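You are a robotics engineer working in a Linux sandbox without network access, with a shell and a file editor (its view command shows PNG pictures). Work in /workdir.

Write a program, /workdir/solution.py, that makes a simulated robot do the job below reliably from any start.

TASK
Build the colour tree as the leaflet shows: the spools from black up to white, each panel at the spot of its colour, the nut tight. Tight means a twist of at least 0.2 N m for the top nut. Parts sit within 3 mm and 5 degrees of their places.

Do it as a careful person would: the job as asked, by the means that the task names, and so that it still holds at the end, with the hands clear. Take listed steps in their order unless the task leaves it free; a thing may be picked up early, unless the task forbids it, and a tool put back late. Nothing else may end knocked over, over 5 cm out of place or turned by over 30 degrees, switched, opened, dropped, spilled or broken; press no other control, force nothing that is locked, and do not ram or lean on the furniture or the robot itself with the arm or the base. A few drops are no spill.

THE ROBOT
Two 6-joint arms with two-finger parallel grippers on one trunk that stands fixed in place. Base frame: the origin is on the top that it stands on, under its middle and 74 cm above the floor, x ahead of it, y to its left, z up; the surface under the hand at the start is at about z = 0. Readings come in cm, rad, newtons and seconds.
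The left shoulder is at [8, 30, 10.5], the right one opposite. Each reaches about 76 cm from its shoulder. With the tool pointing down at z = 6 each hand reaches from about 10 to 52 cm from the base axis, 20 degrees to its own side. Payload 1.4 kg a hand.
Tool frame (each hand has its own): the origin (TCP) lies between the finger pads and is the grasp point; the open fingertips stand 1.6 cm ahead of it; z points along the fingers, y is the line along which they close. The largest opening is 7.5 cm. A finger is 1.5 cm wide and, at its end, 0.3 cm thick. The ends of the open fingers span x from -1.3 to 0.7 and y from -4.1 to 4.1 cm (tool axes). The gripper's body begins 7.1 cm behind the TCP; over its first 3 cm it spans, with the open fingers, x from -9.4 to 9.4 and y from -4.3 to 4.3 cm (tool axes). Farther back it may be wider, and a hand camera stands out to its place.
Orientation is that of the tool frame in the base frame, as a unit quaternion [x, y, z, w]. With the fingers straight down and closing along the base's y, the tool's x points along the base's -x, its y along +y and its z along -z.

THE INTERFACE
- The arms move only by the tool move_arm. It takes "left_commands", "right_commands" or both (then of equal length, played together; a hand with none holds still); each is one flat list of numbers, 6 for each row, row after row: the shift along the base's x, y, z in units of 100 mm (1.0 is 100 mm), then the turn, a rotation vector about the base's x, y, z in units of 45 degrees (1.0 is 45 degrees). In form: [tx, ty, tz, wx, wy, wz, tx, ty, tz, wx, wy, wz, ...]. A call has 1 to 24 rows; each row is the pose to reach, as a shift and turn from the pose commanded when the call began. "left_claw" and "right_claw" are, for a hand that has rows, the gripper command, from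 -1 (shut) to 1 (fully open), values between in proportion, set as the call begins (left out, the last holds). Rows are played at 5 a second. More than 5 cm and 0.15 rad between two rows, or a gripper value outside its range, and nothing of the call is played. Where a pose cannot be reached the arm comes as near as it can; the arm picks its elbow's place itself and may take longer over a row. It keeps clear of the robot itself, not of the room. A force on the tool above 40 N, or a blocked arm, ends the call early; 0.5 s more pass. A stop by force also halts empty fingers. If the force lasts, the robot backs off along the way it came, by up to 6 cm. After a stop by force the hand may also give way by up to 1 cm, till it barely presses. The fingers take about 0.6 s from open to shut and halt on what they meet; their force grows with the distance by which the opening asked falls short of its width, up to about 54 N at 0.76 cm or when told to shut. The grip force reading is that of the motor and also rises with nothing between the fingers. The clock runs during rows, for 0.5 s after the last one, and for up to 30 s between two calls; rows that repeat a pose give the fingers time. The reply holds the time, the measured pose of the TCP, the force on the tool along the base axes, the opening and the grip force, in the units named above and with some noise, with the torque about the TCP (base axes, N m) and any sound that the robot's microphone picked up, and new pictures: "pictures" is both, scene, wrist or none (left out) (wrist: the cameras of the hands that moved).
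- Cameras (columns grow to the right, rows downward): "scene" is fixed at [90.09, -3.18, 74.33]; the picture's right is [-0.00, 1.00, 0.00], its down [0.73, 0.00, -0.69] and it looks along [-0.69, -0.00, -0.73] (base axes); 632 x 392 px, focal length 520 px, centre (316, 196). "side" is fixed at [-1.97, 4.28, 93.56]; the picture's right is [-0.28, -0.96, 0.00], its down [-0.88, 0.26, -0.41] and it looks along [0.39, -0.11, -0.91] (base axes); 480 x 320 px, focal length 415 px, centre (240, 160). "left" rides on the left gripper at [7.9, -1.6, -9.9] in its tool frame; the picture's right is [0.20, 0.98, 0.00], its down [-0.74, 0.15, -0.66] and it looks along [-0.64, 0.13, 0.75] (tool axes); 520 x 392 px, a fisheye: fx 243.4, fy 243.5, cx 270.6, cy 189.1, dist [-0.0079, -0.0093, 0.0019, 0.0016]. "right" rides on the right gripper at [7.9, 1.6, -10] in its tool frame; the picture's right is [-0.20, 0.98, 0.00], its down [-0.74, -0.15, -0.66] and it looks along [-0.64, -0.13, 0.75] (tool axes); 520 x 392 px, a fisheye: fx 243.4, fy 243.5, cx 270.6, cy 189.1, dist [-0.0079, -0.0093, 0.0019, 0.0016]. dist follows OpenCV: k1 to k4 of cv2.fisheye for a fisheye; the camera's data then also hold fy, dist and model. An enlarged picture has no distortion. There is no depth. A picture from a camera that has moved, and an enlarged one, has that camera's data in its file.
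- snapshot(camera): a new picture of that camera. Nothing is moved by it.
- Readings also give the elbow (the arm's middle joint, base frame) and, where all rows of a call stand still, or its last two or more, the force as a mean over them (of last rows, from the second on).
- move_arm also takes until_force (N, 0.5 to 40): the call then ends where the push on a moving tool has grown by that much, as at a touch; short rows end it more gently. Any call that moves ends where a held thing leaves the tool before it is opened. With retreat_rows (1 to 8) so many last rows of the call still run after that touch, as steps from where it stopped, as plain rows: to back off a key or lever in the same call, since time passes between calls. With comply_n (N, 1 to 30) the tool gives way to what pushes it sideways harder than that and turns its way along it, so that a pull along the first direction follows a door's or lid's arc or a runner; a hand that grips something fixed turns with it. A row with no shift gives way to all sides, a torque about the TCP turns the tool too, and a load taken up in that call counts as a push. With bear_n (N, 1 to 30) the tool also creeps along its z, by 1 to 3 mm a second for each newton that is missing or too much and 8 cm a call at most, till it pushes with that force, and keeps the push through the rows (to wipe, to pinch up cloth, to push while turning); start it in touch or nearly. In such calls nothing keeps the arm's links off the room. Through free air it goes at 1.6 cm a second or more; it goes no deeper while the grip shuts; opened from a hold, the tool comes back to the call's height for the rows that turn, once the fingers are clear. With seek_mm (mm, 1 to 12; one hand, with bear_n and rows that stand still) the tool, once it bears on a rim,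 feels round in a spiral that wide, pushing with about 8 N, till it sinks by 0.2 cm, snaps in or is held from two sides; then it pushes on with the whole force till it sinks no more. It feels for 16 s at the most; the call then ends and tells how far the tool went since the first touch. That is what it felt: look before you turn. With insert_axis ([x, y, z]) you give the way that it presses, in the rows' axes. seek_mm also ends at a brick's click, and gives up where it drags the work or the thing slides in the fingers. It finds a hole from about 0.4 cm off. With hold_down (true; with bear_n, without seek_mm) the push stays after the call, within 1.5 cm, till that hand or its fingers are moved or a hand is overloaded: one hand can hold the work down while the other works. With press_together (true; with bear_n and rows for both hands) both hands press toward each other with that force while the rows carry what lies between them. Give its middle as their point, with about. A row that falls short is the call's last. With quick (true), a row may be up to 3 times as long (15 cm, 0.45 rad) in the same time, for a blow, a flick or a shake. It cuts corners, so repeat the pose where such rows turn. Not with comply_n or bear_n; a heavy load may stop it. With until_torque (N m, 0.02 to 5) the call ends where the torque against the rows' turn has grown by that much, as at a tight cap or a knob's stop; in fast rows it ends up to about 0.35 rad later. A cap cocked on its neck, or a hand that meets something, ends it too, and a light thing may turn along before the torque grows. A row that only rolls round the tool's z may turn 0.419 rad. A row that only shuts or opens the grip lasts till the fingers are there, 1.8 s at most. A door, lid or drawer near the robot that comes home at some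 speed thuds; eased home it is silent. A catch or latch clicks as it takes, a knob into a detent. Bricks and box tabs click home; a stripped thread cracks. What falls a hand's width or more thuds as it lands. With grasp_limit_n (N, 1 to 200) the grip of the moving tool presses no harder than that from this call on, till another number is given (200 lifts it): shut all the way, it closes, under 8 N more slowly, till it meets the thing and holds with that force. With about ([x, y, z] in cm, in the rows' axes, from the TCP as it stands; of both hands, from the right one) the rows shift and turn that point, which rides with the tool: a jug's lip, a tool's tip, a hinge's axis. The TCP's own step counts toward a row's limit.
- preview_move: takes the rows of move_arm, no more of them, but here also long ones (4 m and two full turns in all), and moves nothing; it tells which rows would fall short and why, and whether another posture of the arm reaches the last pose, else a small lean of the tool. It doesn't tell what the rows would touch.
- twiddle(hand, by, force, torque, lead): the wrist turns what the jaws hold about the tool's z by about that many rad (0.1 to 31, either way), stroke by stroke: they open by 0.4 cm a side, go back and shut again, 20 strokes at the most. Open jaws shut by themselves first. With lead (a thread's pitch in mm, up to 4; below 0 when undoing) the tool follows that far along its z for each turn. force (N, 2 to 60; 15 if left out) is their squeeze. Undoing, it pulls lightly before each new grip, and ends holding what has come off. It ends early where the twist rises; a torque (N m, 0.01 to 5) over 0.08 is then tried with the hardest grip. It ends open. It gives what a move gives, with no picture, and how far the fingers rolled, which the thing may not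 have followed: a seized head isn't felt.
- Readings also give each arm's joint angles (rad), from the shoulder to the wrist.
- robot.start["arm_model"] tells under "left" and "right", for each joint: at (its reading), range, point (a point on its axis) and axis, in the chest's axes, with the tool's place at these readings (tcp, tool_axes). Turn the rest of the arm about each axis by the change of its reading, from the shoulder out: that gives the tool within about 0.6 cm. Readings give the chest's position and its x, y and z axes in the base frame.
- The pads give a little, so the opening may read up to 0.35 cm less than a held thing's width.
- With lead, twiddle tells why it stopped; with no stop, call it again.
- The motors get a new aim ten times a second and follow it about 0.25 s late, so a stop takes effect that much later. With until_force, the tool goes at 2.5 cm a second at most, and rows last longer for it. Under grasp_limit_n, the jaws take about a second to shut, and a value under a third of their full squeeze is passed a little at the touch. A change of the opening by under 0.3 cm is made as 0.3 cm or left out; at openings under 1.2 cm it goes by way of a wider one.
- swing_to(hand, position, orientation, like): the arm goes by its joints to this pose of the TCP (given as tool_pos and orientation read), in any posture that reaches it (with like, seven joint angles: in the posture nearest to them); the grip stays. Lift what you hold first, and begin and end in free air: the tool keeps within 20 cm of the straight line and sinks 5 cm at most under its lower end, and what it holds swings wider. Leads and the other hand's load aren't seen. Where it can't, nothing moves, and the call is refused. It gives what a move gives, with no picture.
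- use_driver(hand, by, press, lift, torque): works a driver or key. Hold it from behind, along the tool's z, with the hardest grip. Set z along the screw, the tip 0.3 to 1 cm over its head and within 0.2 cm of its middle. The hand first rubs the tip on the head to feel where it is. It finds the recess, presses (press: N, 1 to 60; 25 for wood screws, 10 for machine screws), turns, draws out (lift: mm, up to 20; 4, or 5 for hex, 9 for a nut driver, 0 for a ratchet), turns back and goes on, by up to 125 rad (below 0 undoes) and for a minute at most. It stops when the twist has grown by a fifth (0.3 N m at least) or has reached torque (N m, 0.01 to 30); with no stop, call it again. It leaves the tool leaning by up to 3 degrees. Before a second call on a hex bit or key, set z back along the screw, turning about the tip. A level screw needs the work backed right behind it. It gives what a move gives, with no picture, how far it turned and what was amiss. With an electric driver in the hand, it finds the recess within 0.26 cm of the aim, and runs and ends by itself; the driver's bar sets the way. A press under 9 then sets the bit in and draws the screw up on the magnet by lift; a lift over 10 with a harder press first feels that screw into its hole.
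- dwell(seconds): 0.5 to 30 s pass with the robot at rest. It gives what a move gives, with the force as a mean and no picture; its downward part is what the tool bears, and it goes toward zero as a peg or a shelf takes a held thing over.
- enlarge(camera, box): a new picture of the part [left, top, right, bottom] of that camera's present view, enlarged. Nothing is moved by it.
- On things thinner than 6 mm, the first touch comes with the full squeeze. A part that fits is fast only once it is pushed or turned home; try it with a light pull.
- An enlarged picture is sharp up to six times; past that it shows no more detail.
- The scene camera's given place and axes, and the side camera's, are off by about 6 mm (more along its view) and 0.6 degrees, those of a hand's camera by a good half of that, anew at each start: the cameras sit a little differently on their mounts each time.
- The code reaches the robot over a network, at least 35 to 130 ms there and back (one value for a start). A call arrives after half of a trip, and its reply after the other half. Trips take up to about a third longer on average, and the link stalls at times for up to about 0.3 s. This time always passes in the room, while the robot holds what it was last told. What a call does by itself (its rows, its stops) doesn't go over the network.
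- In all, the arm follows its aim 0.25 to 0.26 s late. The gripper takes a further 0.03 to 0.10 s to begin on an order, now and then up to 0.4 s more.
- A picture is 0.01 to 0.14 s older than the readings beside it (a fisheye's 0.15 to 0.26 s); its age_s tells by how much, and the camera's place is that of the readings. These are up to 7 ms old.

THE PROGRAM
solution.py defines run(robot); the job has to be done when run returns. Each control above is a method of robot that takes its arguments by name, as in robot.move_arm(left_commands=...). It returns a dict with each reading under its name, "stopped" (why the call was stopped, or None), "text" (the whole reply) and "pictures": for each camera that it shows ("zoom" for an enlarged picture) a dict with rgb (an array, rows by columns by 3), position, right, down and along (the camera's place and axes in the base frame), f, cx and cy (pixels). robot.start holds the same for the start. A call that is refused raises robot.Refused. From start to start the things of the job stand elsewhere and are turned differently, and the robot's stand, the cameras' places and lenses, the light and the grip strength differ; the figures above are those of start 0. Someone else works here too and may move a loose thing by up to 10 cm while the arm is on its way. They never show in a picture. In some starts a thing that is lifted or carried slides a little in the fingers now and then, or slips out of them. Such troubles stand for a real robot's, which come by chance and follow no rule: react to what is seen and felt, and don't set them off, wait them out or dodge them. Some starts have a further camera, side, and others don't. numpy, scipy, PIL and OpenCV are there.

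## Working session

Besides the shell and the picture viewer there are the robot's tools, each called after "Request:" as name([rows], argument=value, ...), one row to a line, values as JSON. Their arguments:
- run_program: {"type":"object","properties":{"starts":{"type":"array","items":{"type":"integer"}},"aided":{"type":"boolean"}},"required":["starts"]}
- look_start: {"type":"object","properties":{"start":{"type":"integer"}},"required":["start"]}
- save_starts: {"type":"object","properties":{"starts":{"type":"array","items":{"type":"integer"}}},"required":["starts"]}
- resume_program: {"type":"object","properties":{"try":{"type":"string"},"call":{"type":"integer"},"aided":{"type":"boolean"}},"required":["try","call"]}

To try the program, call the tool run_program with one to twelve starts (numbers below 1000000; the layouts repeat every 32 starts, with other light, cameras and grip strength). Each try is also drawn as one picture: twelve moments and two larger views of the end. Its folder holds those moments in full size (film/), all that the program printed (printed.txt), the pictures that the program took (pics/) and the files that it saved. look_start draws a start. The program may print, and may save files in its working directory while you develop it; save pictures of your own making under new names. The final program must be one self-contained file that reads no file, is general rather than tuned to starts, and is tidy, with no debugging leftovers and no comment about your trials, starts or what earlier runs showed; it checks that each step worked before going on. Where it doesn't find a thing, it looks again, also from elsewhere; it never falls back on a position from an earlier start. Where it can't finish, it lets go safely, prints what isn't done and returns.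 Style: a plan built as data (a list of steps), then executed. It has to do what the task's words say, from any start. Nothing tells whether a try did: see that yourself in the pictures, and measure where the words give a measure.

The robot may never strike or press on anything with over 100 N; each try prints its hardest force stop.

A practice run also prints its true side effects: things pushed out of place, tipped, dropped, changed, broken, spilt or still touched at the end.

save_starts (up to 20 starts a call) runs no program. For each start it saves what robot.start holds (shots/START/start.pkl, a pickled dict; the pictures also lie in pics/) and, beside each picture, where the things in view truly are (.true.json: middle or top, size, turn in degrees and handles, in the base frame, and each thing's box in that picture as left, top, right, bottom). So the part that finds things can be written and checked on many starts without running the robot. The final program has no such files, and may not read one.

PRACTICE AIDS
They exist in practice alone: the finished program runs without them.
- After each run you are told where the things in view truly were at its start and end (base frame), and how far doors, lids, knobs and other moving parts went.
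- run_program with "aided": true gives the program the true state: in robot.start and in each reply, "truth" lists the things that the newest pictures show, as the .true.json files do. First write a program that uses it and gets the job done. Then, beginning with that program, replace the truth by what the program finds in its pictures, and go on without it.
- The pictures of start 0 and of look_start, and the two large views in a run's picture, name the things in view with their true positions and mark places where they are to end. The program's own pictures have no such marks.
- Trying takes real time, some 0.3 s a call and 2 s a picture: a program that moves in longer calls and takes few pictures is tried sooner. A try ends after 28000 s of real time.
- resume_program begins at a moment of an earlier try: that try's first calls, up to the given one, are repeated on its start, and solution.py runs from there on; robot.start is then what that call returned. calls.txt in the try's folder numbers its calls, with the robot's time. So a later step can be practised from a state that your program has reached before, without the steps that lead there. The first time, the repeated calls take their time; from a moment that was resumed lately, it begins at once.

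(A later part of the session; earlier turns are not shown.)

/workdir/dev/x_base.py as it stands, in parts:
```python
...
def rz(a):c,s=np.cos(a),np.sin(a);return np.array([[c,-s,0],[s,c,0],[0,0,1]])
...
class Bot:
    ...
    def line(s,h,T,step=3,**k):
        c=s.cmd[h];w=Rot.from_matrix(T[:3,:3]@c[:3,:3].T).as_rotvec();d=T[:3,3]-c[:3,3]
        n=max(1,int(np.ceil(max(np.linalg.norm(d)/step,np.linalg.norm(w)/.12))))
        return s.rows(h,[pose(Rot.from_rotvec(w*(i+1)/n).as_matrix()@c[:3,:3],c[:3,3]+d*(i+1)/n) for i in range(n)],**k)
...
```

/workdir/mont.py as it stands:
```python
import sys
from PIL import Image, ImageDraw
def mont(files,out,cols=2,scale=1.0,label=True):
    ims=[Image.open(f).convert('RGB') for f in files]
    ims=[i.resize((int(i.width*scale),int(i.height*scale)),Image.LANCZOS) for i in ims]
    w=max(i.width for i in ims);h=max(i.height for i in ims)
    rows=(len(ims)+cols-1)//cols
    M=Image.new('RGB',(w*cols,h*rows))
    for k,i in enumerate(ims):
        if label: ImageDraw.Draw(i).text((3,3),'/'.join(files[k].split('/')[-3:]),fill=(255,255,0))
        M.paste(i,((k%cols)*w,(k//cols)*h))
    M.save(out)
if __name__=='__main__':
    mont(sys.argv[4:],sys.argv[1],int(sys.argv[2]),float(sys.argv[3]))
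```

Request:
run_program(starts=[0], aided=true)

```text
start 0: the program ran to its end; ended at 71 s after 80 calls; force stops 0; side effects: none; picture: runs/003_start0/film.png
truly, at the start (base frame, cm): colour tree foot middle [40.0, -3.3, 8.2], turned 161.0 degrees; black spool middle [8.1, -11.7, 1.2], turned -48.0 degrees; dark grey spool middle [21.2, 2.6, 1.2], turned 59.0 degrees; middle grey spool middle [30.2, -26.7, 1.2], turned -100.0 degrees; light grey spool middle [15.1, -3.5, 1.2], turned 4.0 degrees; white spool middle [16.7, 9.6, 1.2], turned -3.0 degrees; red colour panel middle [43.7, -25.5, 7.4], turned 11.0 degrees; orange colour panel middle [44.5, 19.7, 7.4], turned -33.0 degrees; yellow colour panel middle [44.9, -31.6, 7.4], turned 11.0 degrees; green colour panel middle [42.5, -19.5, 7.4], turned 11.0 degrees; blue colour panel middle [41.1, 14.5, 7.4], turned -33.0 degrees; purple colour panel middle [47.9, 25.1, 7.3], turned -33.0 degrees; top disc middle [25.2, 18.5, 0.4], turned -100.0 degrees; top nut middle [27.9, -36.2, 0.9], turned -19.0 degrees; slotted stand middle [43.3, 20.2, 1.1], turned -33.0 degrees; slotted stand middle [42.5, -26.0, 1.1], turned 11.0 degrees
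truly, at the end (base frame, cm): colour tree foot middle [40.0, -3.3, 8.2], turned 161.0 degrees; black spool middle [8.1, -11.7, 1.2], turned -48.0 degrees; dark grey spool middle [21.2, 2.6, 1.2], turned 59.0 degrees; middle grey spool middle [30.2, -26.7, 1.2], turned -100.0 degrees; light grey spool middle [15.1, -3.5, 1.2], turned 4.0 degrees; white spool middle [16.7, 9.6, 1.2], turned -3.0 degrees; red colour panel middle [43.7, -25.5, 7.4], turned 11.0 degrees; orange colour panel middle [44.5, 19.7, 7.4], turned -33.0 degrees; yellow colour panel middle [44.9, -31.6, 7.4], turned 11.0 degrees; green colour panel middle [42.5, -19.5, 7.4], turned 11.0 degrees; blue colour panel middle [41.1, 14.5, 7.4], turned -33.0 degrees; purple colour panel middle [47.9, 25.1, 7.3], turned -33.0 degrees; top disc middle [25.2, 18.5, 0.4], turned -100.0 degrees; top nut middle [27.9, -36.2, 0.9], turned -19.0 degrees; slotted stand middle [42.5, -26.0, 1.1], turned 11.0 degrees; slotted stand middle [43.3, 20.2, 1.1], turned -33.0 degrees
ray([ 0.05, -0.02, -0.01]), array([-0.2,  0.1,  0.3])) [1.7, 0.8, 1.8]
1 1 [32.01, -9.99, 20.01] (array([ 0.01, -0.14,  0.01]), array([-0.1,  0.1,  0.4])) [1.4, 0.2, 2.1]
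1 1 [31.88, -9.79, 20.01] (array([-0.12, -0.09,  0.01]), array([-0.2,  0.2,  0.4])) [-0.7, -1.0, -0.2]
1 1 [31.84, -9.69, 19.91] (array([-0.16, -0.14, -0.09]), array([-0.2,  0.4,  0.6])) [-0.8, -1.2, -1.4]
1 1 [31.82, -9.57, 19.88] (array([-0.18, -0.17, -0.12]), array([-0.2,  0.3,  0.5])) [-2.3, -1.5, -1.9]
1 1 [31.86, -9.29, 20.01] (array([-0.14, -0.04,  0.01]), array([-0.1,  0.3,  0.6])) [-1.7, -1.9, -2.4]
1 1 [31.81, -9.22, 19.9] (array([-0.19, -0.12, -0.1 ]), array([-0.3,  0.4,  0.4])) [-1.8, -1.4, -2.4]
1 -1 [31.84, -9.25, 19.93] (array([-0.16, -0.  , -0.07]), array([-0.1,  0.4,  0.4])) [-0.1, -0.4, -1.9]
1 -1 [31.94, -9.35, 19.94] (array([-0.06,  0.05, -0.06]), array([-0.2,  0.3,  0.3])) [0.7, 1.0, 1.1]
1 -1 [31.95, -9.52, 19.95] (array([-0.05,  0.03, -0.05]), array([-0.1,  0.2,  0.1])) [1.5, 2.5, 0.6]
1 -1 [31.95, -9.56, 20.0] (array([-0.05,  0.14,  0.  ]), array([-0.1,  0.3, -0.2])) [1.9, 1.6, 1.1]
1 -1 [31.96, -9.73, 20.04] (array([-0.04,  0.12,  0.04]), array([-0.1,  0.2, -0.3])) [0.8, 1.7, 2.2]
1 -1 [31.93, -9.86, 20.01] (array([-0.07,  0.14,  0.01]), array([-0.1,  0.2, -0.5])) [1.3, 1.3, 1.4]
2 1 [32.03, -9.96, 19.97] (array([ 0.03,  0.04, -0.18]), array([-0. ,  0.2, -0.6])) [1.3, 1.7, 0.3]
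2 1 [32.1, -9.95, 20.17] (array([ 0.1 ,  0.05, -0.13]), array([ 0.1, -0. , -0.5])) [-0.4, 0.8, -2.7]
2 1 [32.2, -9.85, 20.49] (array([0.2 , 0.15, 0.04]), array([ 0.4, -0.4, -0.4])) [-1.0, -0.8, -2.4]
2 1 [32.15, -9.88, 20.59] (array([ 0.15,  0.12, -0.01]), array([ 0.4, -0.3, -0.5])) [-1.3, -0.2, -2.6]
2 1 [32.12, -9.86, 20.84] (array([0.12, 0.14, 0.09]), array([ 0.4, -0.3, -0.5])) [-0.5, 0.1, -3.1]
2 1 [32.09, -9.88, 20.85] (array([ 0.09,  0.12, -0.05]), array([ 0.4, -0.3, -0.5])) [-1.5, -0.4, -2.1]
2 -1 [32.1, -9.9, 20.85] (array([0.1, 0.1, 0.1]), array([ 0.3, -0.2, -0.4])) [-1.2, -0.5, -1.1]
2 -1 [32.07, -9.94, 20.67] (array([0.07, 0.06, 0.07]), array([ 0.2, -0.1, -0.4])) [0.5, 1.5, 1.5]
2 -1 [32.05, -10.01, 20.61] (array([ 0.05, -0.01,  0.16]), array([ 0.1, -0.1, -0.6])) [0.8, 1.3, 2.3]
2 -1 [31.92, -10.07, 20.33] (array([-0.08, -0.07,  0.03]), array([-0.2,  0.3, -0.5])) [1.1, 1.1, 1.4]
2 -1 [31.79, -10.12, 20.11] (array([-0.21, -0.12, -0.04]), array([-0.4,  0.6, -0.4])) [2.8, 2.2, 1.7]
2 -1 [31.84, -10.13, 19.97] (array([-0.16, -0.13, -0.03]), array([-0.4,  0.6, -0.5])) [0.4, 1.1, 1.3]
```

```bash
cd /workdir; ls runs/003_start0 ; ls runs/003_start0/pics/*.png | xargs -n1 basename | tr '\n' ' '; head -85 runs/003_start0/printed.txt | cut -c1-250; head -8 runs/003_start0/calls.txt | cut -c1-250; python3 mont.py /tmp/a.png 4 0.8 $(ls runs/003_start0/pics/*.png | tail -n +5 | head -16)
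```

```text
calls.txt
film
film.png
log.pkl
pics
printed.txt
solution.py
000_left.png 000_right.png 000_scene.png 000_side.png 007_right.png 008_zoom.png 010_right.png 011_zoom.png 014_right.png 015_zoom.png 017_right.png 018_zoom.png 021_right.png 022_zoom.png 025_right.png 026_zoom.png 028_right.png 029_zoom.png 032_right.png 033_zoom.png 035_right.png 036_zoom.png 038_right.png 039_zoom.png 085_right.png 088_right.png 090_right.png 091_zoom.png 092_zoom.png /workdir/runs/003_start0 2
left [-0.004  0.426  1.349  1.356  0.01  -0.014] [0.003, 0.426, 0.0, 1.347, 1.358, 1.56, 0.014]
right [ 0.006  0.07   1.731  1.332 -0.008  0.014] [0.005, 0.072, 0.0, 1.73, 1.333, 1.564, 0.014]
left (array([ 1.27,  0.06, -0.24]), array([-0.1, -3.3,  0. ]))
right (array([ 0.61, -0.02, -0.11]), array([-0. , -1.4, -0. ]))
time: 3.4
left_tool_pos: [35.76, 32.1, 25.84]
left_orientation: [-0.006, 0.944, 0.004, 0.33]
left_contact_force: [1.3, -1.3, 1.9]
left_torque: [-0.01, 0.03, 0.05]
left_gripper_width: 7.5
left_gripper_force: 0.1
left_joint angles: [-0.086, -0.239, 0.0, 1.588, 1.121, 1.529, -0.058]
left_elbow: [1.81, 29.6, 36.19]
right_tool_pos: [31.04, -29.7, 15.97]
right_orientation: [0.004, 1.0, 0.004, 0.007]
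right_contact_force: [-3.4, -0.3, -1.0]
right_torque: [0.02, -0.03, 0.0]
right_gripper_width: 7.5
right_gripper_force: 0.1
right_joint angles: [0.003, 0.08, 0.0, 1.602, 1.447, 1.562, 0.014]
right_elbow: [10.1, -30.03, 36.79]
left joints allow a turn about the tool's z of: [2.094, -2.269]
chest position: [-0.01, -0.01, 10.51]
chest axes: [[1.0, 0.0, 0.0], [0.0, 1.0, 0.0], [0.0, 0.0, 1.0]]
(array([-0.4 ,  0.23, -0.43]), array([0.4, 1.4, 0. ]))
[36, -8, 24] 38 45 0 True [ 0.62 -0.11  1.62  0.84 -0.03 -0.03]
  err (array([-0.24, -0.38, -0.43]), array([-0.6,  1. , -1. ])) [-1.5, -0.8, -1.3] [0.623, -0.11, 0.0, 1.634, 0.852, 1.555, -0.016] 7.4 1.374861717224121
  snap 0.8762927055358887
[38, -5, 21] 38 35 0 True [ 0.66  0.16  1.39  0.99 -0.   -0.  ]
  err (array([0.42, 0.48, 0.14]), array([ 0.9, -1. ,  0.8])) [-1.4, -1.5, -2.1] [0.663, 0.159, 0.0, 1.391, 0.958, 1.562, -0.009] 8.6 0.5750150680541992
  snap 0.6161761283874512
[38, -5, 21] 38 35 40 True [ 0.58  0.12  1.45  0.96 -0.05  0.63]
  err (array([-0.15, -0.29, -0.35]), array([-1.5, -0.1,  1. ])) [1.7, 0.8, 1.5] [0.581, 0.122, 0.0, 1.457, 0.967, 1.532, 0.602] 10.6 1.0239472389221191
  snap 0.8363051414489746
[38, -5, 21] 38 35 -40 True [ 0.75  0.12  1.45  0.96  0.05 -0.63]
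  err (array([-0.32, -0.04, -0.27]), array([ 0.4,  1.4, -1.1])) [1.7, 1.6, 0.8] [0.745, 0.124, 0.0, 1.454, 0.969, 1.611, -0.6] 13.8 1.9618208408355713
  snap 0.7331829071044922
[34, -8, 20] 38 25 80 True [ 0.52 -0.01  1.61  1.11 -0.06  1.27]
  err (array([ 0.16, -0.08, -0.11]), array([-0.9, -0.8,  1.2])) [1.5, 1.0, 0.9] [0.522, -0.003, 0.0, 1.607, 1.101, 1.52, 1.239] 18.2 1.881126880645752
  snap 0.7723128795623779
[34, -8, 20] 38 25 -80 True [ 0.81 -0.01  1.61  1.11  0.06 -1.26]
  err (array([-0.34, -0.05, -0.15]), array([ 0.3,  1.3, -1.2])) [1.0, 1.0, 0.8] [0.813, -0.002, 0.0, 1.602, 1.121, 1.625, -1.232] 23.8 2.260441541671753
  snap 0.7431619167327881
[42, -3, 22] 10 50 0 True [0.77 0.17 1.45 0.74 0.44 0.41]
  err (array([-0.2 ,  0.1 , -0.05]), array([-0.7,  0.3,  1.8])) [-1.5, -2.2, -1.7] [0.768, 0.168, 0.0, 1.452, 0.742, 1.997, 0.379] 27.8 1.8265204429626465
  snap 0.6235737800598145
[42, -3, 22] 70 50 0 True [ 0.5   0.21  1.39  0.81 -0.53 -0.52]
  err (array([0.45, 0.03, 0.18]), array([ 0.2, -0.6, -2.2])) [-3.3, -0.8, -2.1] [0.499, 0.202, 0.0, 1.403, 0.778, 1.065, -0.483] 30.4 1.0602948665618896
  snap 0.6606497764587402
[36, -6, 30] 38 50 0 True [ 0.68 -0.05  1.37  0.95  0.01  0.01]
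  err (array([0.22, 0.38, 0.19]), array([ 0.7, -0.9,  2.3])) [1.1, -0.7, -1.0] [0.67, -0.052, 0.0, 1.375, 0.927, 1.545, -0.021] 32.2 0.6804044246673584
  snap 0.620988130569458
[32, -10, 14] 38 15 0 True [ 0.66  0.14  1.6   1.14 -0.   -0.01]
  err (array([ 0.38, -0.09,  0.12]), array([ 0.3, -0.9, -0.5])) [-0.7, 0.7, 0.6] [0.649, 0.134, 0.0, 1.606, 1.124, 1.574, -0.005] 34.2 0.7814581394195557
  snap 0.5986201763153076
taken
0 1 [32.1, -10.29, 19.92] (array([-0.05, -0.29, -0.08]), array([-0.3,  0.5, -0.6])) [-1.5, 0.6, -0.8]
0 1 [32.15, -10.31, 19.89] (array([-0.15, -0.31, -0.11]), array([-0.3,  0.5, -0.6])) [-3.1, -1.1, -1.5]
0 1 [32.27, -10.23, 19.83] (array([-0.18, -0.23, -0.17]), array([-0.4,  0.6, -0.6])) [-1.3, -0.6, -1.9]
0 1 [32.37, -10.25, 19.87] (array([-0.23, -0.25, -0.13]), array([-0.4,  0.5, -0.7])) [-1.0, 1.1, -0.8]
0 1 [32.45, -10.26, 19.81] (array([-0.3 , -0.26, -0.19]), array([-0.5,  0.6, -0.6])) [-2.0, -1.6, -0.8]
0 1 [32.62, -10.19, 19.83] (array([-0.28, -0.19, -0.17]), array([-0.4,  0.5, -0.7])) [-2.1, 0.3, -1.8]
0 -1 [32.64, -10.19, 19.85] (array([-0.11, -0.19, -0.15]), array([-0.5,  0.5, -0.6])) [0.4, -0.2, -1.4]
0 -1 [32.54, -10.07, 19.91] (array([-0.06, -0.07, -0.09]), array([-0.3,  0.2, -0.4])) [1.6, 0.7, 1.0]
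0 -1 [32.41, -10.08, 19.93] (array([-0.04, -0.08, -0.07]), array([-0.3,  0.2, -0.1])) [1.8, 1.5, 1.1]
0 -1 [32.3, -10.07, 19.95] (array([ 0.  , -0.07, -0.05]), array([-0.3,  0.2, -0. ])) [2.3, 0.8, 2.1]
0 -1 [32.23, -10.02, 20.0] (array([ 0.08, -0.02,  0.  ]), array([-0.2,  0.1,  0. ])) [2.2, 1.4, 1.2]
0 -1 [32.05, -10.02, 19.99] (array([ 0.05, -0.02, -0.01]), array([-0.2,  0.1,  0.3])) [1.7, 0.8, 1.8]
1 1 [32.01, -9.99, 20.01] (array([ 0.01, -0.14,  0.01]), array([-0.1,  0.1,  0.4])) [1.4, 0.2, 2.1]
1 1 [31.88, -9.79, 20.01] (array([-0.12, -0.09,  0.01]), array([-0.2,  0.2,  0.4])) [-0.7, -1.0, -0.2]
1 1 [31.84, -9.69, 19.91] (array([-0.16, -0.14, -0.09]), array([-0.2,  0.4,  0.6])) [-0.8, -1.2, -1.4]
1 1 [31.82, -9.57, 19.88] (array([-0.18, -0.17, -0.12]), array([-0.2,  0.3,  0.5])) [-2.3, -1.5, -1.9]
1 1 [31.86, -9.29, 20.01] (array([-0.14, -0.04,  0.01]), array([-0.1,  0.3,  0.6])) [-1.7, -1.9, -2.4]
1 1 [31.81, -9.22, 19.9] (array([-0.19, -0.12, -0.1 ]), array([-0.3,  0.4,  0.4])) [-1.8, -1.4, -2.4]
1 -1 [31.84, -9.25, 19.93] (array([-0.16, -0.  , -0.07]), array([-0.1,  0.4,  0.4])) [-0.1, -0.4, -1.9]
1 -1 [31.94, -9.35, 19.94] (array([-0.06,  0.05, -0.06]), array([-0.2,  0.3,  0.3])) [0.7, 1.0, 1.1]
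1 -1 [31.95, -9.52, 19.95] (array([-0.05,  0.03, -0.05]), array([-0.1,  0.2,  0.1])) [1.5, 2.5, 0.6]
1 -1 [31.95, -9.56, 20.0] (array([-0.05,  0.14,  0.  ]), array([-0.1,  0.3, -0.2])) [1.9, 1.6, 1.1]
1 -1 [31.96, -9.73, 20.04] (array([-0.04,  0.12,  0.04]), array([-0.1,  0.2, -0.3])) [0.8, 1.7, 2.2]
1 -1 [31.93, -9.86, 20.01] (array([-0.07,  0.14,  0.01]), array([-0.1,  0.2, -0.5])) [1.3, 1.3, 1.4]
2 1 [32.03, -9.96, 19.97] (array([ 0.03,  0.04, -0.18]), array([-0. ,  0.2, -0.6])) [1.3, 1.7, 0.3]
2 1 [32.1, -9.95, 20.17] (array([ 0.1 ,  0.05, -0.13]), array([ 0.1, -0. , -0.5])) [-0.4, 0.8, -2.7]
2 1 [32.2, -9.85, 20.49] (array([0.2 , 0.15, 0.04]), array([ 0.4, -0.4, -0.4])) [-1.0, -0.8, -2.4]
2 1 [32.15, -9.88, 20.59] (array([ 0.15,  0.12, -0.01]), array([ 0.4, -0.3, -0.5])) [-1.3, -0.2, -2.6]
1 0.8 s move_arm
2 1.6 s move_arm
3 3.4 s move_arm
4 5.2 s move_arm
5 7.4 s move_arm
6 7.5 s snapshot
7 7.6 s enlarge
8 8.6 s move_arm
```

View /tmp/a.png

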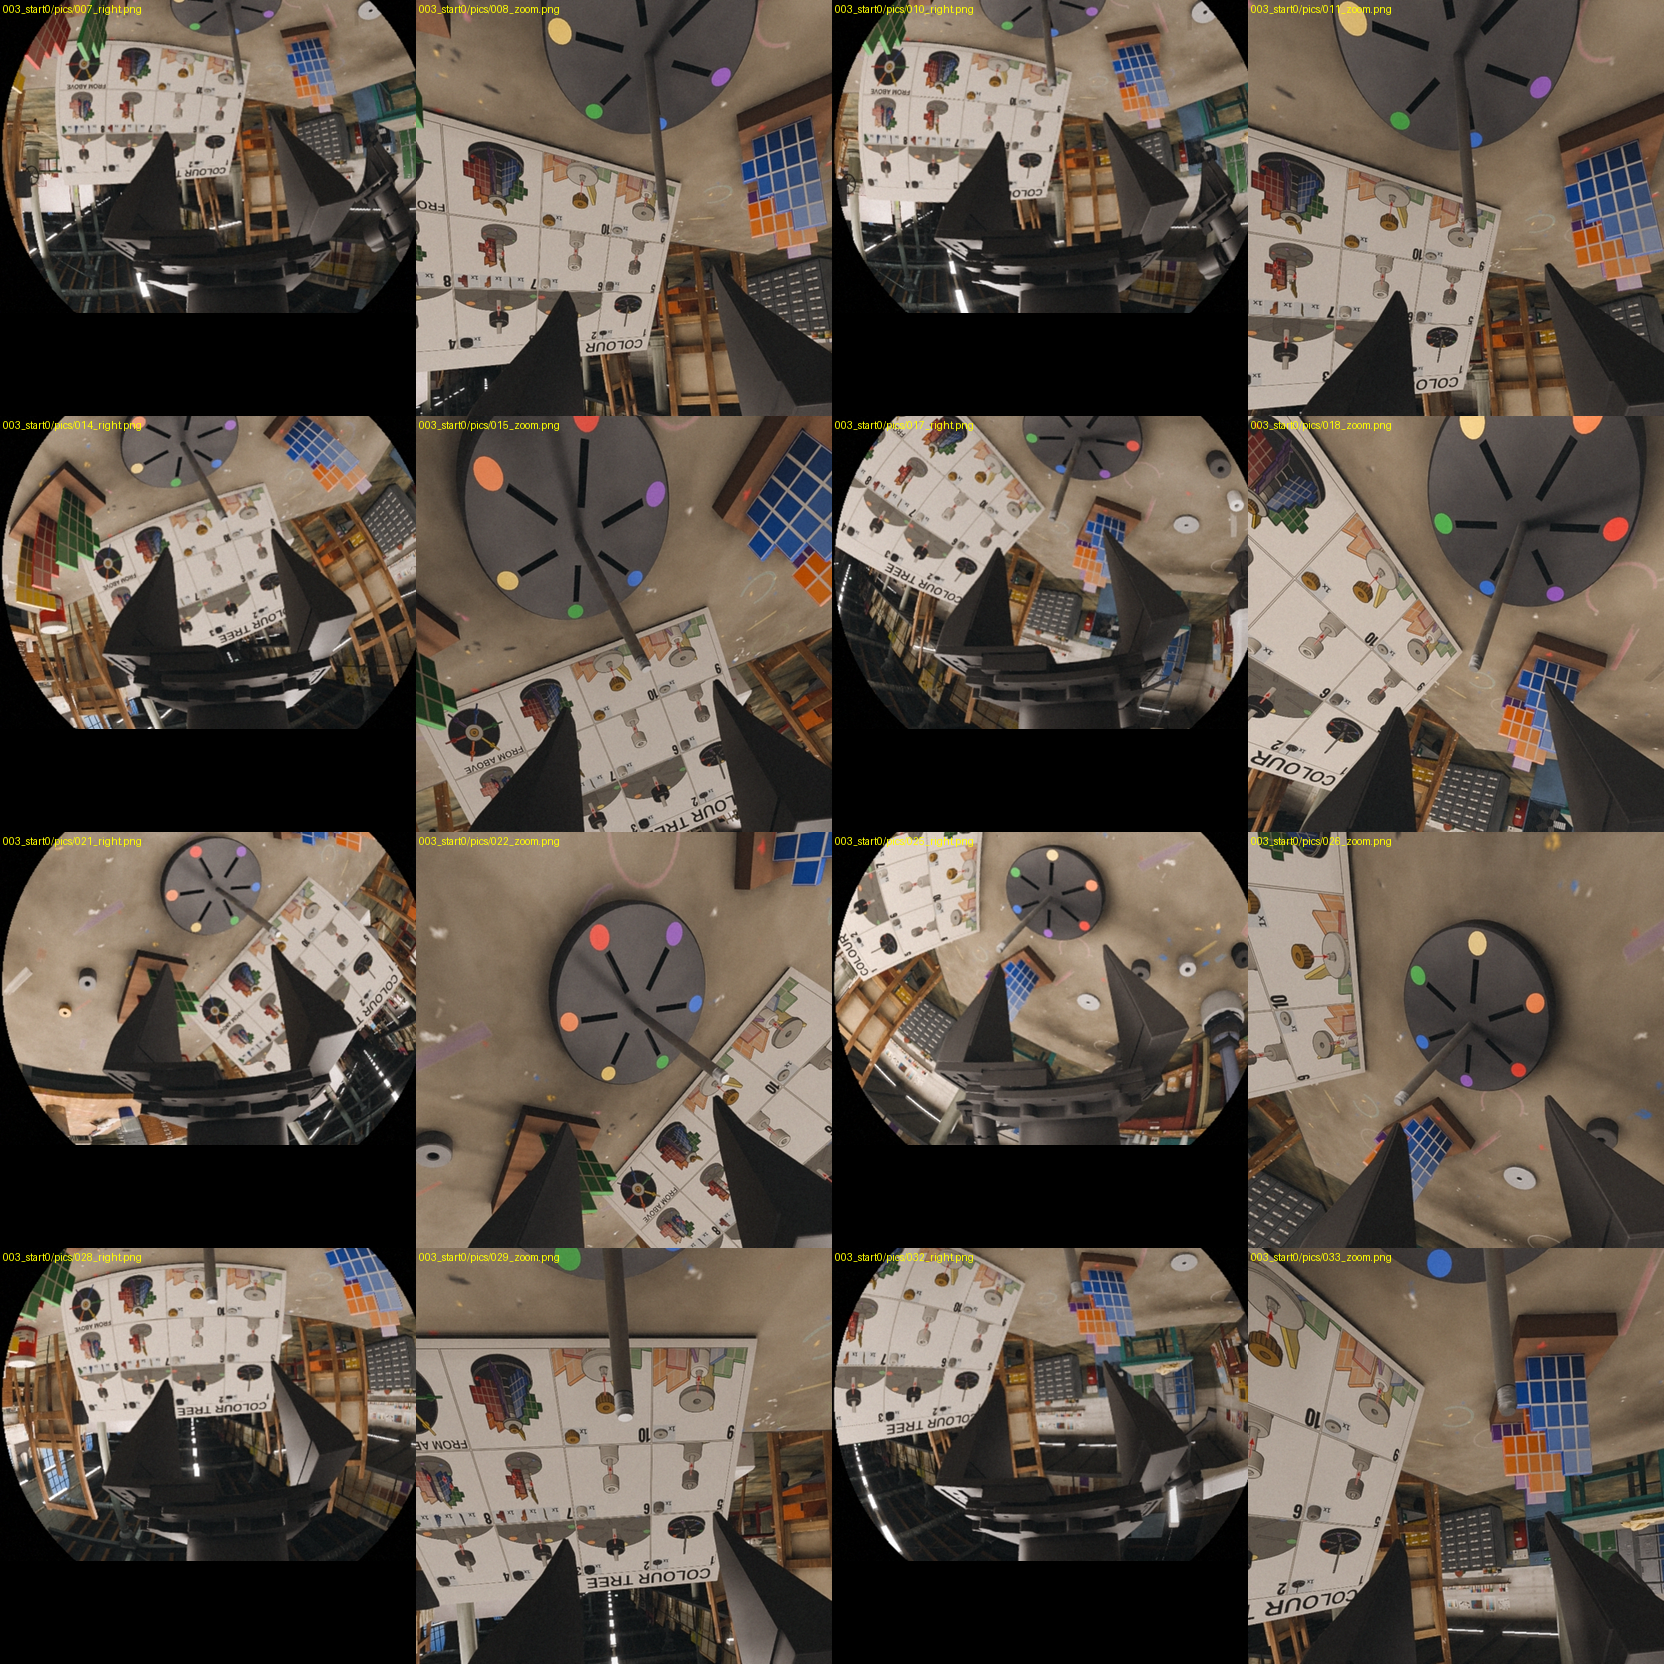

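```bash
cd /workdir; cat runs/003_start0/pics/02[12]*.json; echo; cat > dev/x_vis.py <<'EOF'
import numpy as np, cv2, json
from scipy.spatial.transform import Rotation as Rot
class Cam:
    def __init__(s,p):
        s.rgb=np.asarray(p['rgb']);s.T=np.eye(4)
        R=np.c_[p['right'],p['down'],p['along']];u,_,v=np.linalg.svd(R);s.T[:3,:3]=u@v;s.T[:3,3]=p['position']
        s.f=np.array([p['f'],p.get('fy',p['f'])]);s.c=np.array([p['cx'],p['cy']])-.5
        s.k=np.array(p['dist']) if p.get('model')=='fisheye' else None
    def px(s,P,T=None):
        T=s.T if T is None else T
        X=(np.asarray(P,float)-T[:3,3])@T[:3,:3]
        if s.k is None:return X[...,:2]/X[...,2:]*s.f+s.c
        r=np.hypot(X[...,0],X[...,1])+1e-9;t=np.arctan2(r,X[...,2]);t2=t*t
        d=t*(1+t2*(s.k[0]+t2*(s.k[1]+t2*(s.k[2]+t2*s.k[3]))))
        return X[...,:2]*(d/r)[...,None]*s.f+s.c
    def ray(s,uv,T=None):
        T=s.T if T is None else T
        m=(np.asarray(uv,float)-s.c)/s.f
        if s.k is None:X=np.concatenate([m,np.ones_like(m[...,:1])],-1)
        else:
            d=np.linalg.norm(m,axis=-1)+1e-9;t=d.copy()
            for _ in range(8):t2=t*t;t=d/(1+t2*(s.k[0]+t2*(s.k[1]+t2*(s.k[2]+t2*s.k[3]))))
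            X=np.concatenate([m*(np.sin(t)/d)[...,None],np.cos(t)[...,None]],-1)
        X=X/np.linalg.norm(X,axis=-1,keepdims=True)
        return X@T[:3,:3].T
    def plane(s,uv,z,T=None):
        T=s.T if T is None else T
        d=s.ray(uv,T);return T[:3,3]+d*((z-T[2,3])/d[...,2])[...,None]
def load(f):
    p=json.load(open(f.replace('.png','.json')));p['rgb']=cv2.imread(f)[...,::-1].copy();return Cam(p)
def ortho(c,T,O,U,V,w,h,ppc):
    x,y=np.meshgrid(np.arange(int(w*ppc))/ppc,np.arange(int(h*ppc))/ppc)
    uv=c.px(np.array(O)+x[...,None]*np.array(U)+y[...,None]*np.array(V),T).astype(np.float32)
    return cv2.remap(c.rgb,uv[...,0],uv[...,1],cv2.INTER_CUBIC)
EOF
cat > dev/m1.py <<'EOF'
import sys;sys.path.insert(0,'dev')
from x_vis import *
from x_base import *
from scipy.optimize import least_squares
import glob
HUE={0:3,1:11,2:21,3:60,4:110,5:141}
def spots(c):
    hsv=cv2.cvtColor(c.rgb,cv2.COLOR_RGB2HSV)
    m=((hsv[...,1]>80)&(hsv[...,2]>110)).astype(np.uint8)
    n,lab,st,ce=cv2.connectedComponentsWithStats(m)
    out=[]
    for i in range(1,n):
        x,y,w,h,a=st[i]
        if a<20 or a>3000 or x==0 or y==0:continue
        k=(lab==i).astype(np.uint8);ring=cv2.dilate(k,np.ones((7,7),np.uint8))-cv2.dilate(k,np.ones((3,3),np.uint8))
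        if np.median(hsv[...,1][ring>0])>65 or np.median(hsv[...,2][ring>0])>125:continue
        cov=np.cov(np.argwhere(k).T);fill=a/(4*np.pi*np.sqrt(np.linalg.det(cov)))
        if fill<.96:continue
        col=np.median(hsv[k>0],0);out.append((ce[i],col,a))
    return out
fs=['runs/002_start0/pics/006_zoom.png','runs/002_start0/pics/007_zoom.png']+sorted(glob.glob('runs/003_start0/pics/0[0-3]*.png'))[4:]
cams=[];obs=[]
for f in fs:
    c=load(f);o={}
    for ce,col,a in spots(c):
        k=min(HUE,key=lambda k:min(abs(HUE[k]-col[0]),180-abs(HUE[k]-col[0])));o[k]=ce
    print(f,sorted(o))
    if len(o)>=5:cams.append((f,c));obs.append(o)
def move(T,x):
    T=T.copy();T[:3,:3]=Rot.from_rotvec(x[:3]).as_matrix()@T[:3,:3];T[:3,3]+=x[3:];return T
def P(k,r=6.9,z=2.2):
    a=np.radians(161+60*k);return [40+r*np.cos(a),-3.3+r*np.sin(a),z]
for (f,c),o in zip(cams,obs):
    print(f,{k:np.round([np.hypot(*(c.plane(u,2.2)[:2]-[40,-3.3])),np.degrees(np.arctan2(*(c.plane(u,2.2)[:2]-[40,-3.3])[::-1]))],1).tolist() for k,u in o.items()})
    r=least_squares(lambda x:np.r_[np.concatenate([c.px(P(k),move(c.T,x))-u for k,u in o.items()]),x[:3]/.1,x[3:]/2],np.zeros(6))
    print('   ',np.round(np.degrees(r.x[:3]),1),np.round(r.x[3:],2),np.round(np.abs(r.fun[:-6]).max(),2))
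    T=move(c.T,r.x)
    if 'zoom' in f:
        im=ortho(c,T,np.array([40,-3.3,2.2])+rz(np.radians(161))@[-9,9,0],rz(np.radians(161))[:,0],-rz(np.radians(161))[:,1],18,18,50)
        cv2.imwrite('/tmp/o_'+f[-12:],im[...,::-1])
EOF
python3 dev/m1.py; ls /tmp/o_*
```

```text
{"position": [25.85, -4.14, 28.92], "right": [0.7204, 0.5487, 0.4242], "down": [0.2335, -0.7678, 0.5967], "along": [0.6532, -0.3307, -0.6812], "f": 243.4, "cx": 270.6, "cy": 189.1, "fy": 243.5, "dist": [-0.0079, -0.0093, 0.0019, 0.0016], "model": "fisheye", "age_s": 0.227}{"position": [25.88, -4.06, 28.94], "right": [0.7241, 0.5436, 0.4244], "down": [0.23, -0.7705, 0.5946], "along": [0.6503, -0.333, -0.683], "f": 331.4, "cx": 274.3, "cy": 397.7, "age_s": 0.237}
runs/002_start0/pics/006_zoom.png [0, 1, 2, 3, 4, 5]
runs/002_start0/pics/007_zoom.png [0, 1, 2, 3, 4, 5]
runs/003_start0/pics/007_right.png [0, 1, 3, 4, 5]
runs/003_start0/pics/008_zoom.png [0, 1, 2, 3, 5]
runs/003_start0/pics/010_right.png [0, 1, 3, 4, 5]
runs/003_start0/pics/011_zoom.png [0, 1, 2, 3, 4, 5]
runs/003_start0/pics/014_right.png [0, 1, 2, 3, 4, 5]
runs/003_start0/pics/015_zoom.png [0, 1, 2, 3, 4, 5]
runs/003_start0/pics/017_right.png [0, 1, 3, 4, 5]
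runs/003_start0/pics/018_zoom.png [0, 2, 3, 4, 5]
runs/003_start0/pics/021_right.png [0, 1, 2, 3, 4, 5]
runs/003_start0/pics/022_zoom.png [0, 1, 2, 3, 4, 5]
runs/003_start0/pics/025_right.png [0, 1, 3, 4, 5]
runs/003_start0/pics/026_zoom.png [0, 1, 2, 3, 4, 5]
runs/003_start0/pics/028_right.png [1]
runs/003_start0/pics/029_zoom.png [0, 1, 2]
runs/003_start0/pics/032_right.png [0, 1, 2]
runs/003_start0/pics/033_zoom.png [4]
runs/003_start0/pics/035_right.png []
runs/003_start0/pics/036_zoom.png [0, 1, 2, 3, 4]
runs/003_start0/pics/038_right.png [0, 1, 2, 3, 4]
runs/003_start0/pics/039_zoom.png [0, 1, 2, 3]
runs/002_start0/pics/006_zoom.png {3: [6.3, -20.6], 4: [6.4, 45.1], 2: [6.6, -83.1], 5: [7.0, 105.7], 1: [7.2, -141.7], 0: [7.3, 162.3]}
    [ 0.2 -0.5 -0.2] [-0.77 -0.09  0.98] 0.92
runs/002_start0/pics/007_zoom.png {0: [7.8, 159.2], 1: [7.1, -145.8], 5: [7.6, 105.8], 2: [6.3, -84.2], 4: [6.7, 48.4], 3: [6.1, -16.4]}
    [-0.2 -0.1 -0.1] [ 0.64 -0.28  0.22] 0.12
runs/003_start0/pics/007_right.png {5: [10.1, 95.2], 3: [6.8, 4.3], 4: [9.7, 56.0], 0: [96.9, 7.2], 1: [102.7, -7.0]}
    [ 33.3 -48.1 -62.8] [  4.99  19.8  -25.45] 25.76
runs/003_start0/pics/008_zoom.png {2: [111.5, -1.2], 5: [9.4, 97.0], 3: [6.3, -3.8], 0: [92.5, 5.4], 1: [132.2, 7.9]}
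    [ 46.8 -49.1 -66.3] [  5.54  20.08 -25.33] 78.48
runs/003_start0/pics/010_right.png {5: [8.1, 109.6], 3: [4.7, -20.8], 4: [6.1, 57.9], 0: [73.2, -0.4], 1: [100.0, 2.6]}
    [ 43.5 -54.6 -67.7] [  3.01  16.62 -23.99] 32.13
runs/003_start0/pics/011_zoom.png {2: [97.2, -7.6], 5: [8.1, 107.0], 3: [5.1, -19.7], 4: [6.5, 54.6], 0: [79.4, -0.7], 1: [111.4, 2.5]}
    [ 45.8 -49.6 -59.5] [  2.55  15.34 -23.94] 84.99
runs/003_start0/pics/014_right.png {5: [9.0, 95.3], 4: [8.1, 48.5], 3: [5.9, -9.1], 0: [78.4, -6.7], 1: [106.1, -4.2], 2: [91.6, -13.9]}
    [ 45.5 -53.4 -51.1] [  3.6   10.9  -25.29] 47.09
runs/003_start0/pics/015_zoom.png {1: [111.4, -3.4], 5: [8.9, 95.7], 4: [8.2, 47.8], 2: [5.3, -83.2], 3: [6.2, -9.1], 0: [81.6, -5.9]}
    [ 30.4 -71.  -53.4] [  3.48  13.07 -28.07] 149.43
runs/003_start0/pics/017_right.png {3: [6.2, -13.7], 0: [84.6, 6.3], 4: [7.2, 47.9], 5: [7.9, 102.4], 1: [120.9, 9.6]}
    [ 44.2 -49.7 -77.1] [  0.15  20.6  -24.26] 30.79
runs/003_start0/pics/018_zoom.png {3: [6.0, -14.4], 0: [7.8, 154.7], 4: [7.2, 48.8], 5: [8.1, 102.0], 2: [138.5, 17.0]}
    [ 54.7 -15.9 -35.2] [ -3.43   7.46 -23.09] 117.88
runs/003_start0/pics/021_right.png {0: [7.2, 146.1], 5: [8.4, 91.6], 4: [8.1, 42.3], 1: [26.4, -51.9], 3: [6.6, -13.9], 2: [5.8, -81.7]}
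    [ 13.2 -44.7 -16.2] [ -3.03   2.53 -23.02] 53.91
runs/003_start0/pics/022_zoom.png {5: [8.3, 92.6], 0: [7.2, 147.2], 4: [8.1, 43.0], 1: [6.1, -149.0], 3: [6.7, -12.3], 2: [5.8, -79.4]}
    [-3.3 -2.   3. ] [-0.9  -0.41 -0.97] 0.17
runs/003_start0/pics/025_right.png {3: [6.1, -16.2], 1: [6.9, -143.9], 4: [6.9, 47.5], 0: [7.5, 158.1], 5: [7.6, 103.6]}
    [-1.6 -0.9 -0.6] [-0.14  0.18  0.52] 0.23
runs/003_start0/pics/026_zoom.png {2: [6.5, -85.2], 3: [6.1, -19.4], 1: [7.1, -145.1], 4: [6.7, 46.5], 0: [7.6, 157.8], 5: [7.6, 103.6]}
    [-2.2 -1.5  0.6] [0.06 0.44 0.49] 0.13
runs/003_start0/pics/036_zoom.png {3: [59.1, -3.4], 0: [60.0, -1.1], 2: [68.9, -8.3], 1: [75.3, 1.9], 4: [999.0, 3.2]}
    [-76.7  21.7   2.5] [-30.41  31.19  -6.2 ] 51.94
runs/003_start0/pics/038_right.png {1: [7.4, -145.2], 0: [7.5, 159.1], 2: [6.8, -90.9], 3: [5.7, -27.8], 4: [6.0, 46.5]}
    [-2.1 -3.   1.6] [-0.07  0.04 -0.1 ] 1.12
/tmp/o_006_zoom.png
/tmp/o_007_zoom.png
/tmp/o_008_zoom.png
/tmp/o_011_zoom.png
/tmp/o_015_zoom.png
/tmp/o_018_zoom.png
/tmp/o_022_zoom.png
/tmp/o_026_zoom.png
/tmp/o_036_zoom.png
```

```bash
cd /workdir; python3 - <<'EOF'
import cv2,numpy as np
a=[cv2.imread(f'/tmp/o_{k}_zoom.png') for k in ('007','026')]
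for im in a:
    for x in range(0,900,50):
        cv2.line(im,(x,440),(x,446),(0,255,255),1);cv2.putText(im,str((x-450)//50),(x-5,432),0,.35,(0,255,255))
    cv2.circle(im,(450,450),400,(0,255,0),1)
    for k in range(6):
        c,s=np.cos(k*np.pi/3),np.sin(k*np.pi/3)
        p=np.array([[2.2,-.33],[5.8,-.33],[5.8,.33],[2.2,.33]])@np.array([[c,s],[-s,c]])*50+450
        if k%2:cv2.polylines(im,[np.int32(p*16)],True,(0,255,0),1,cv2.LINE_AA,4)
cv2.imwrite('/tmp/a.png',np.hstack(a))
EOF
python3 mont.py /tmp/b.png 3 1 runs/003_start0/pics/0{85,88,90,91,92}*.png
```

```text
(no output)
```

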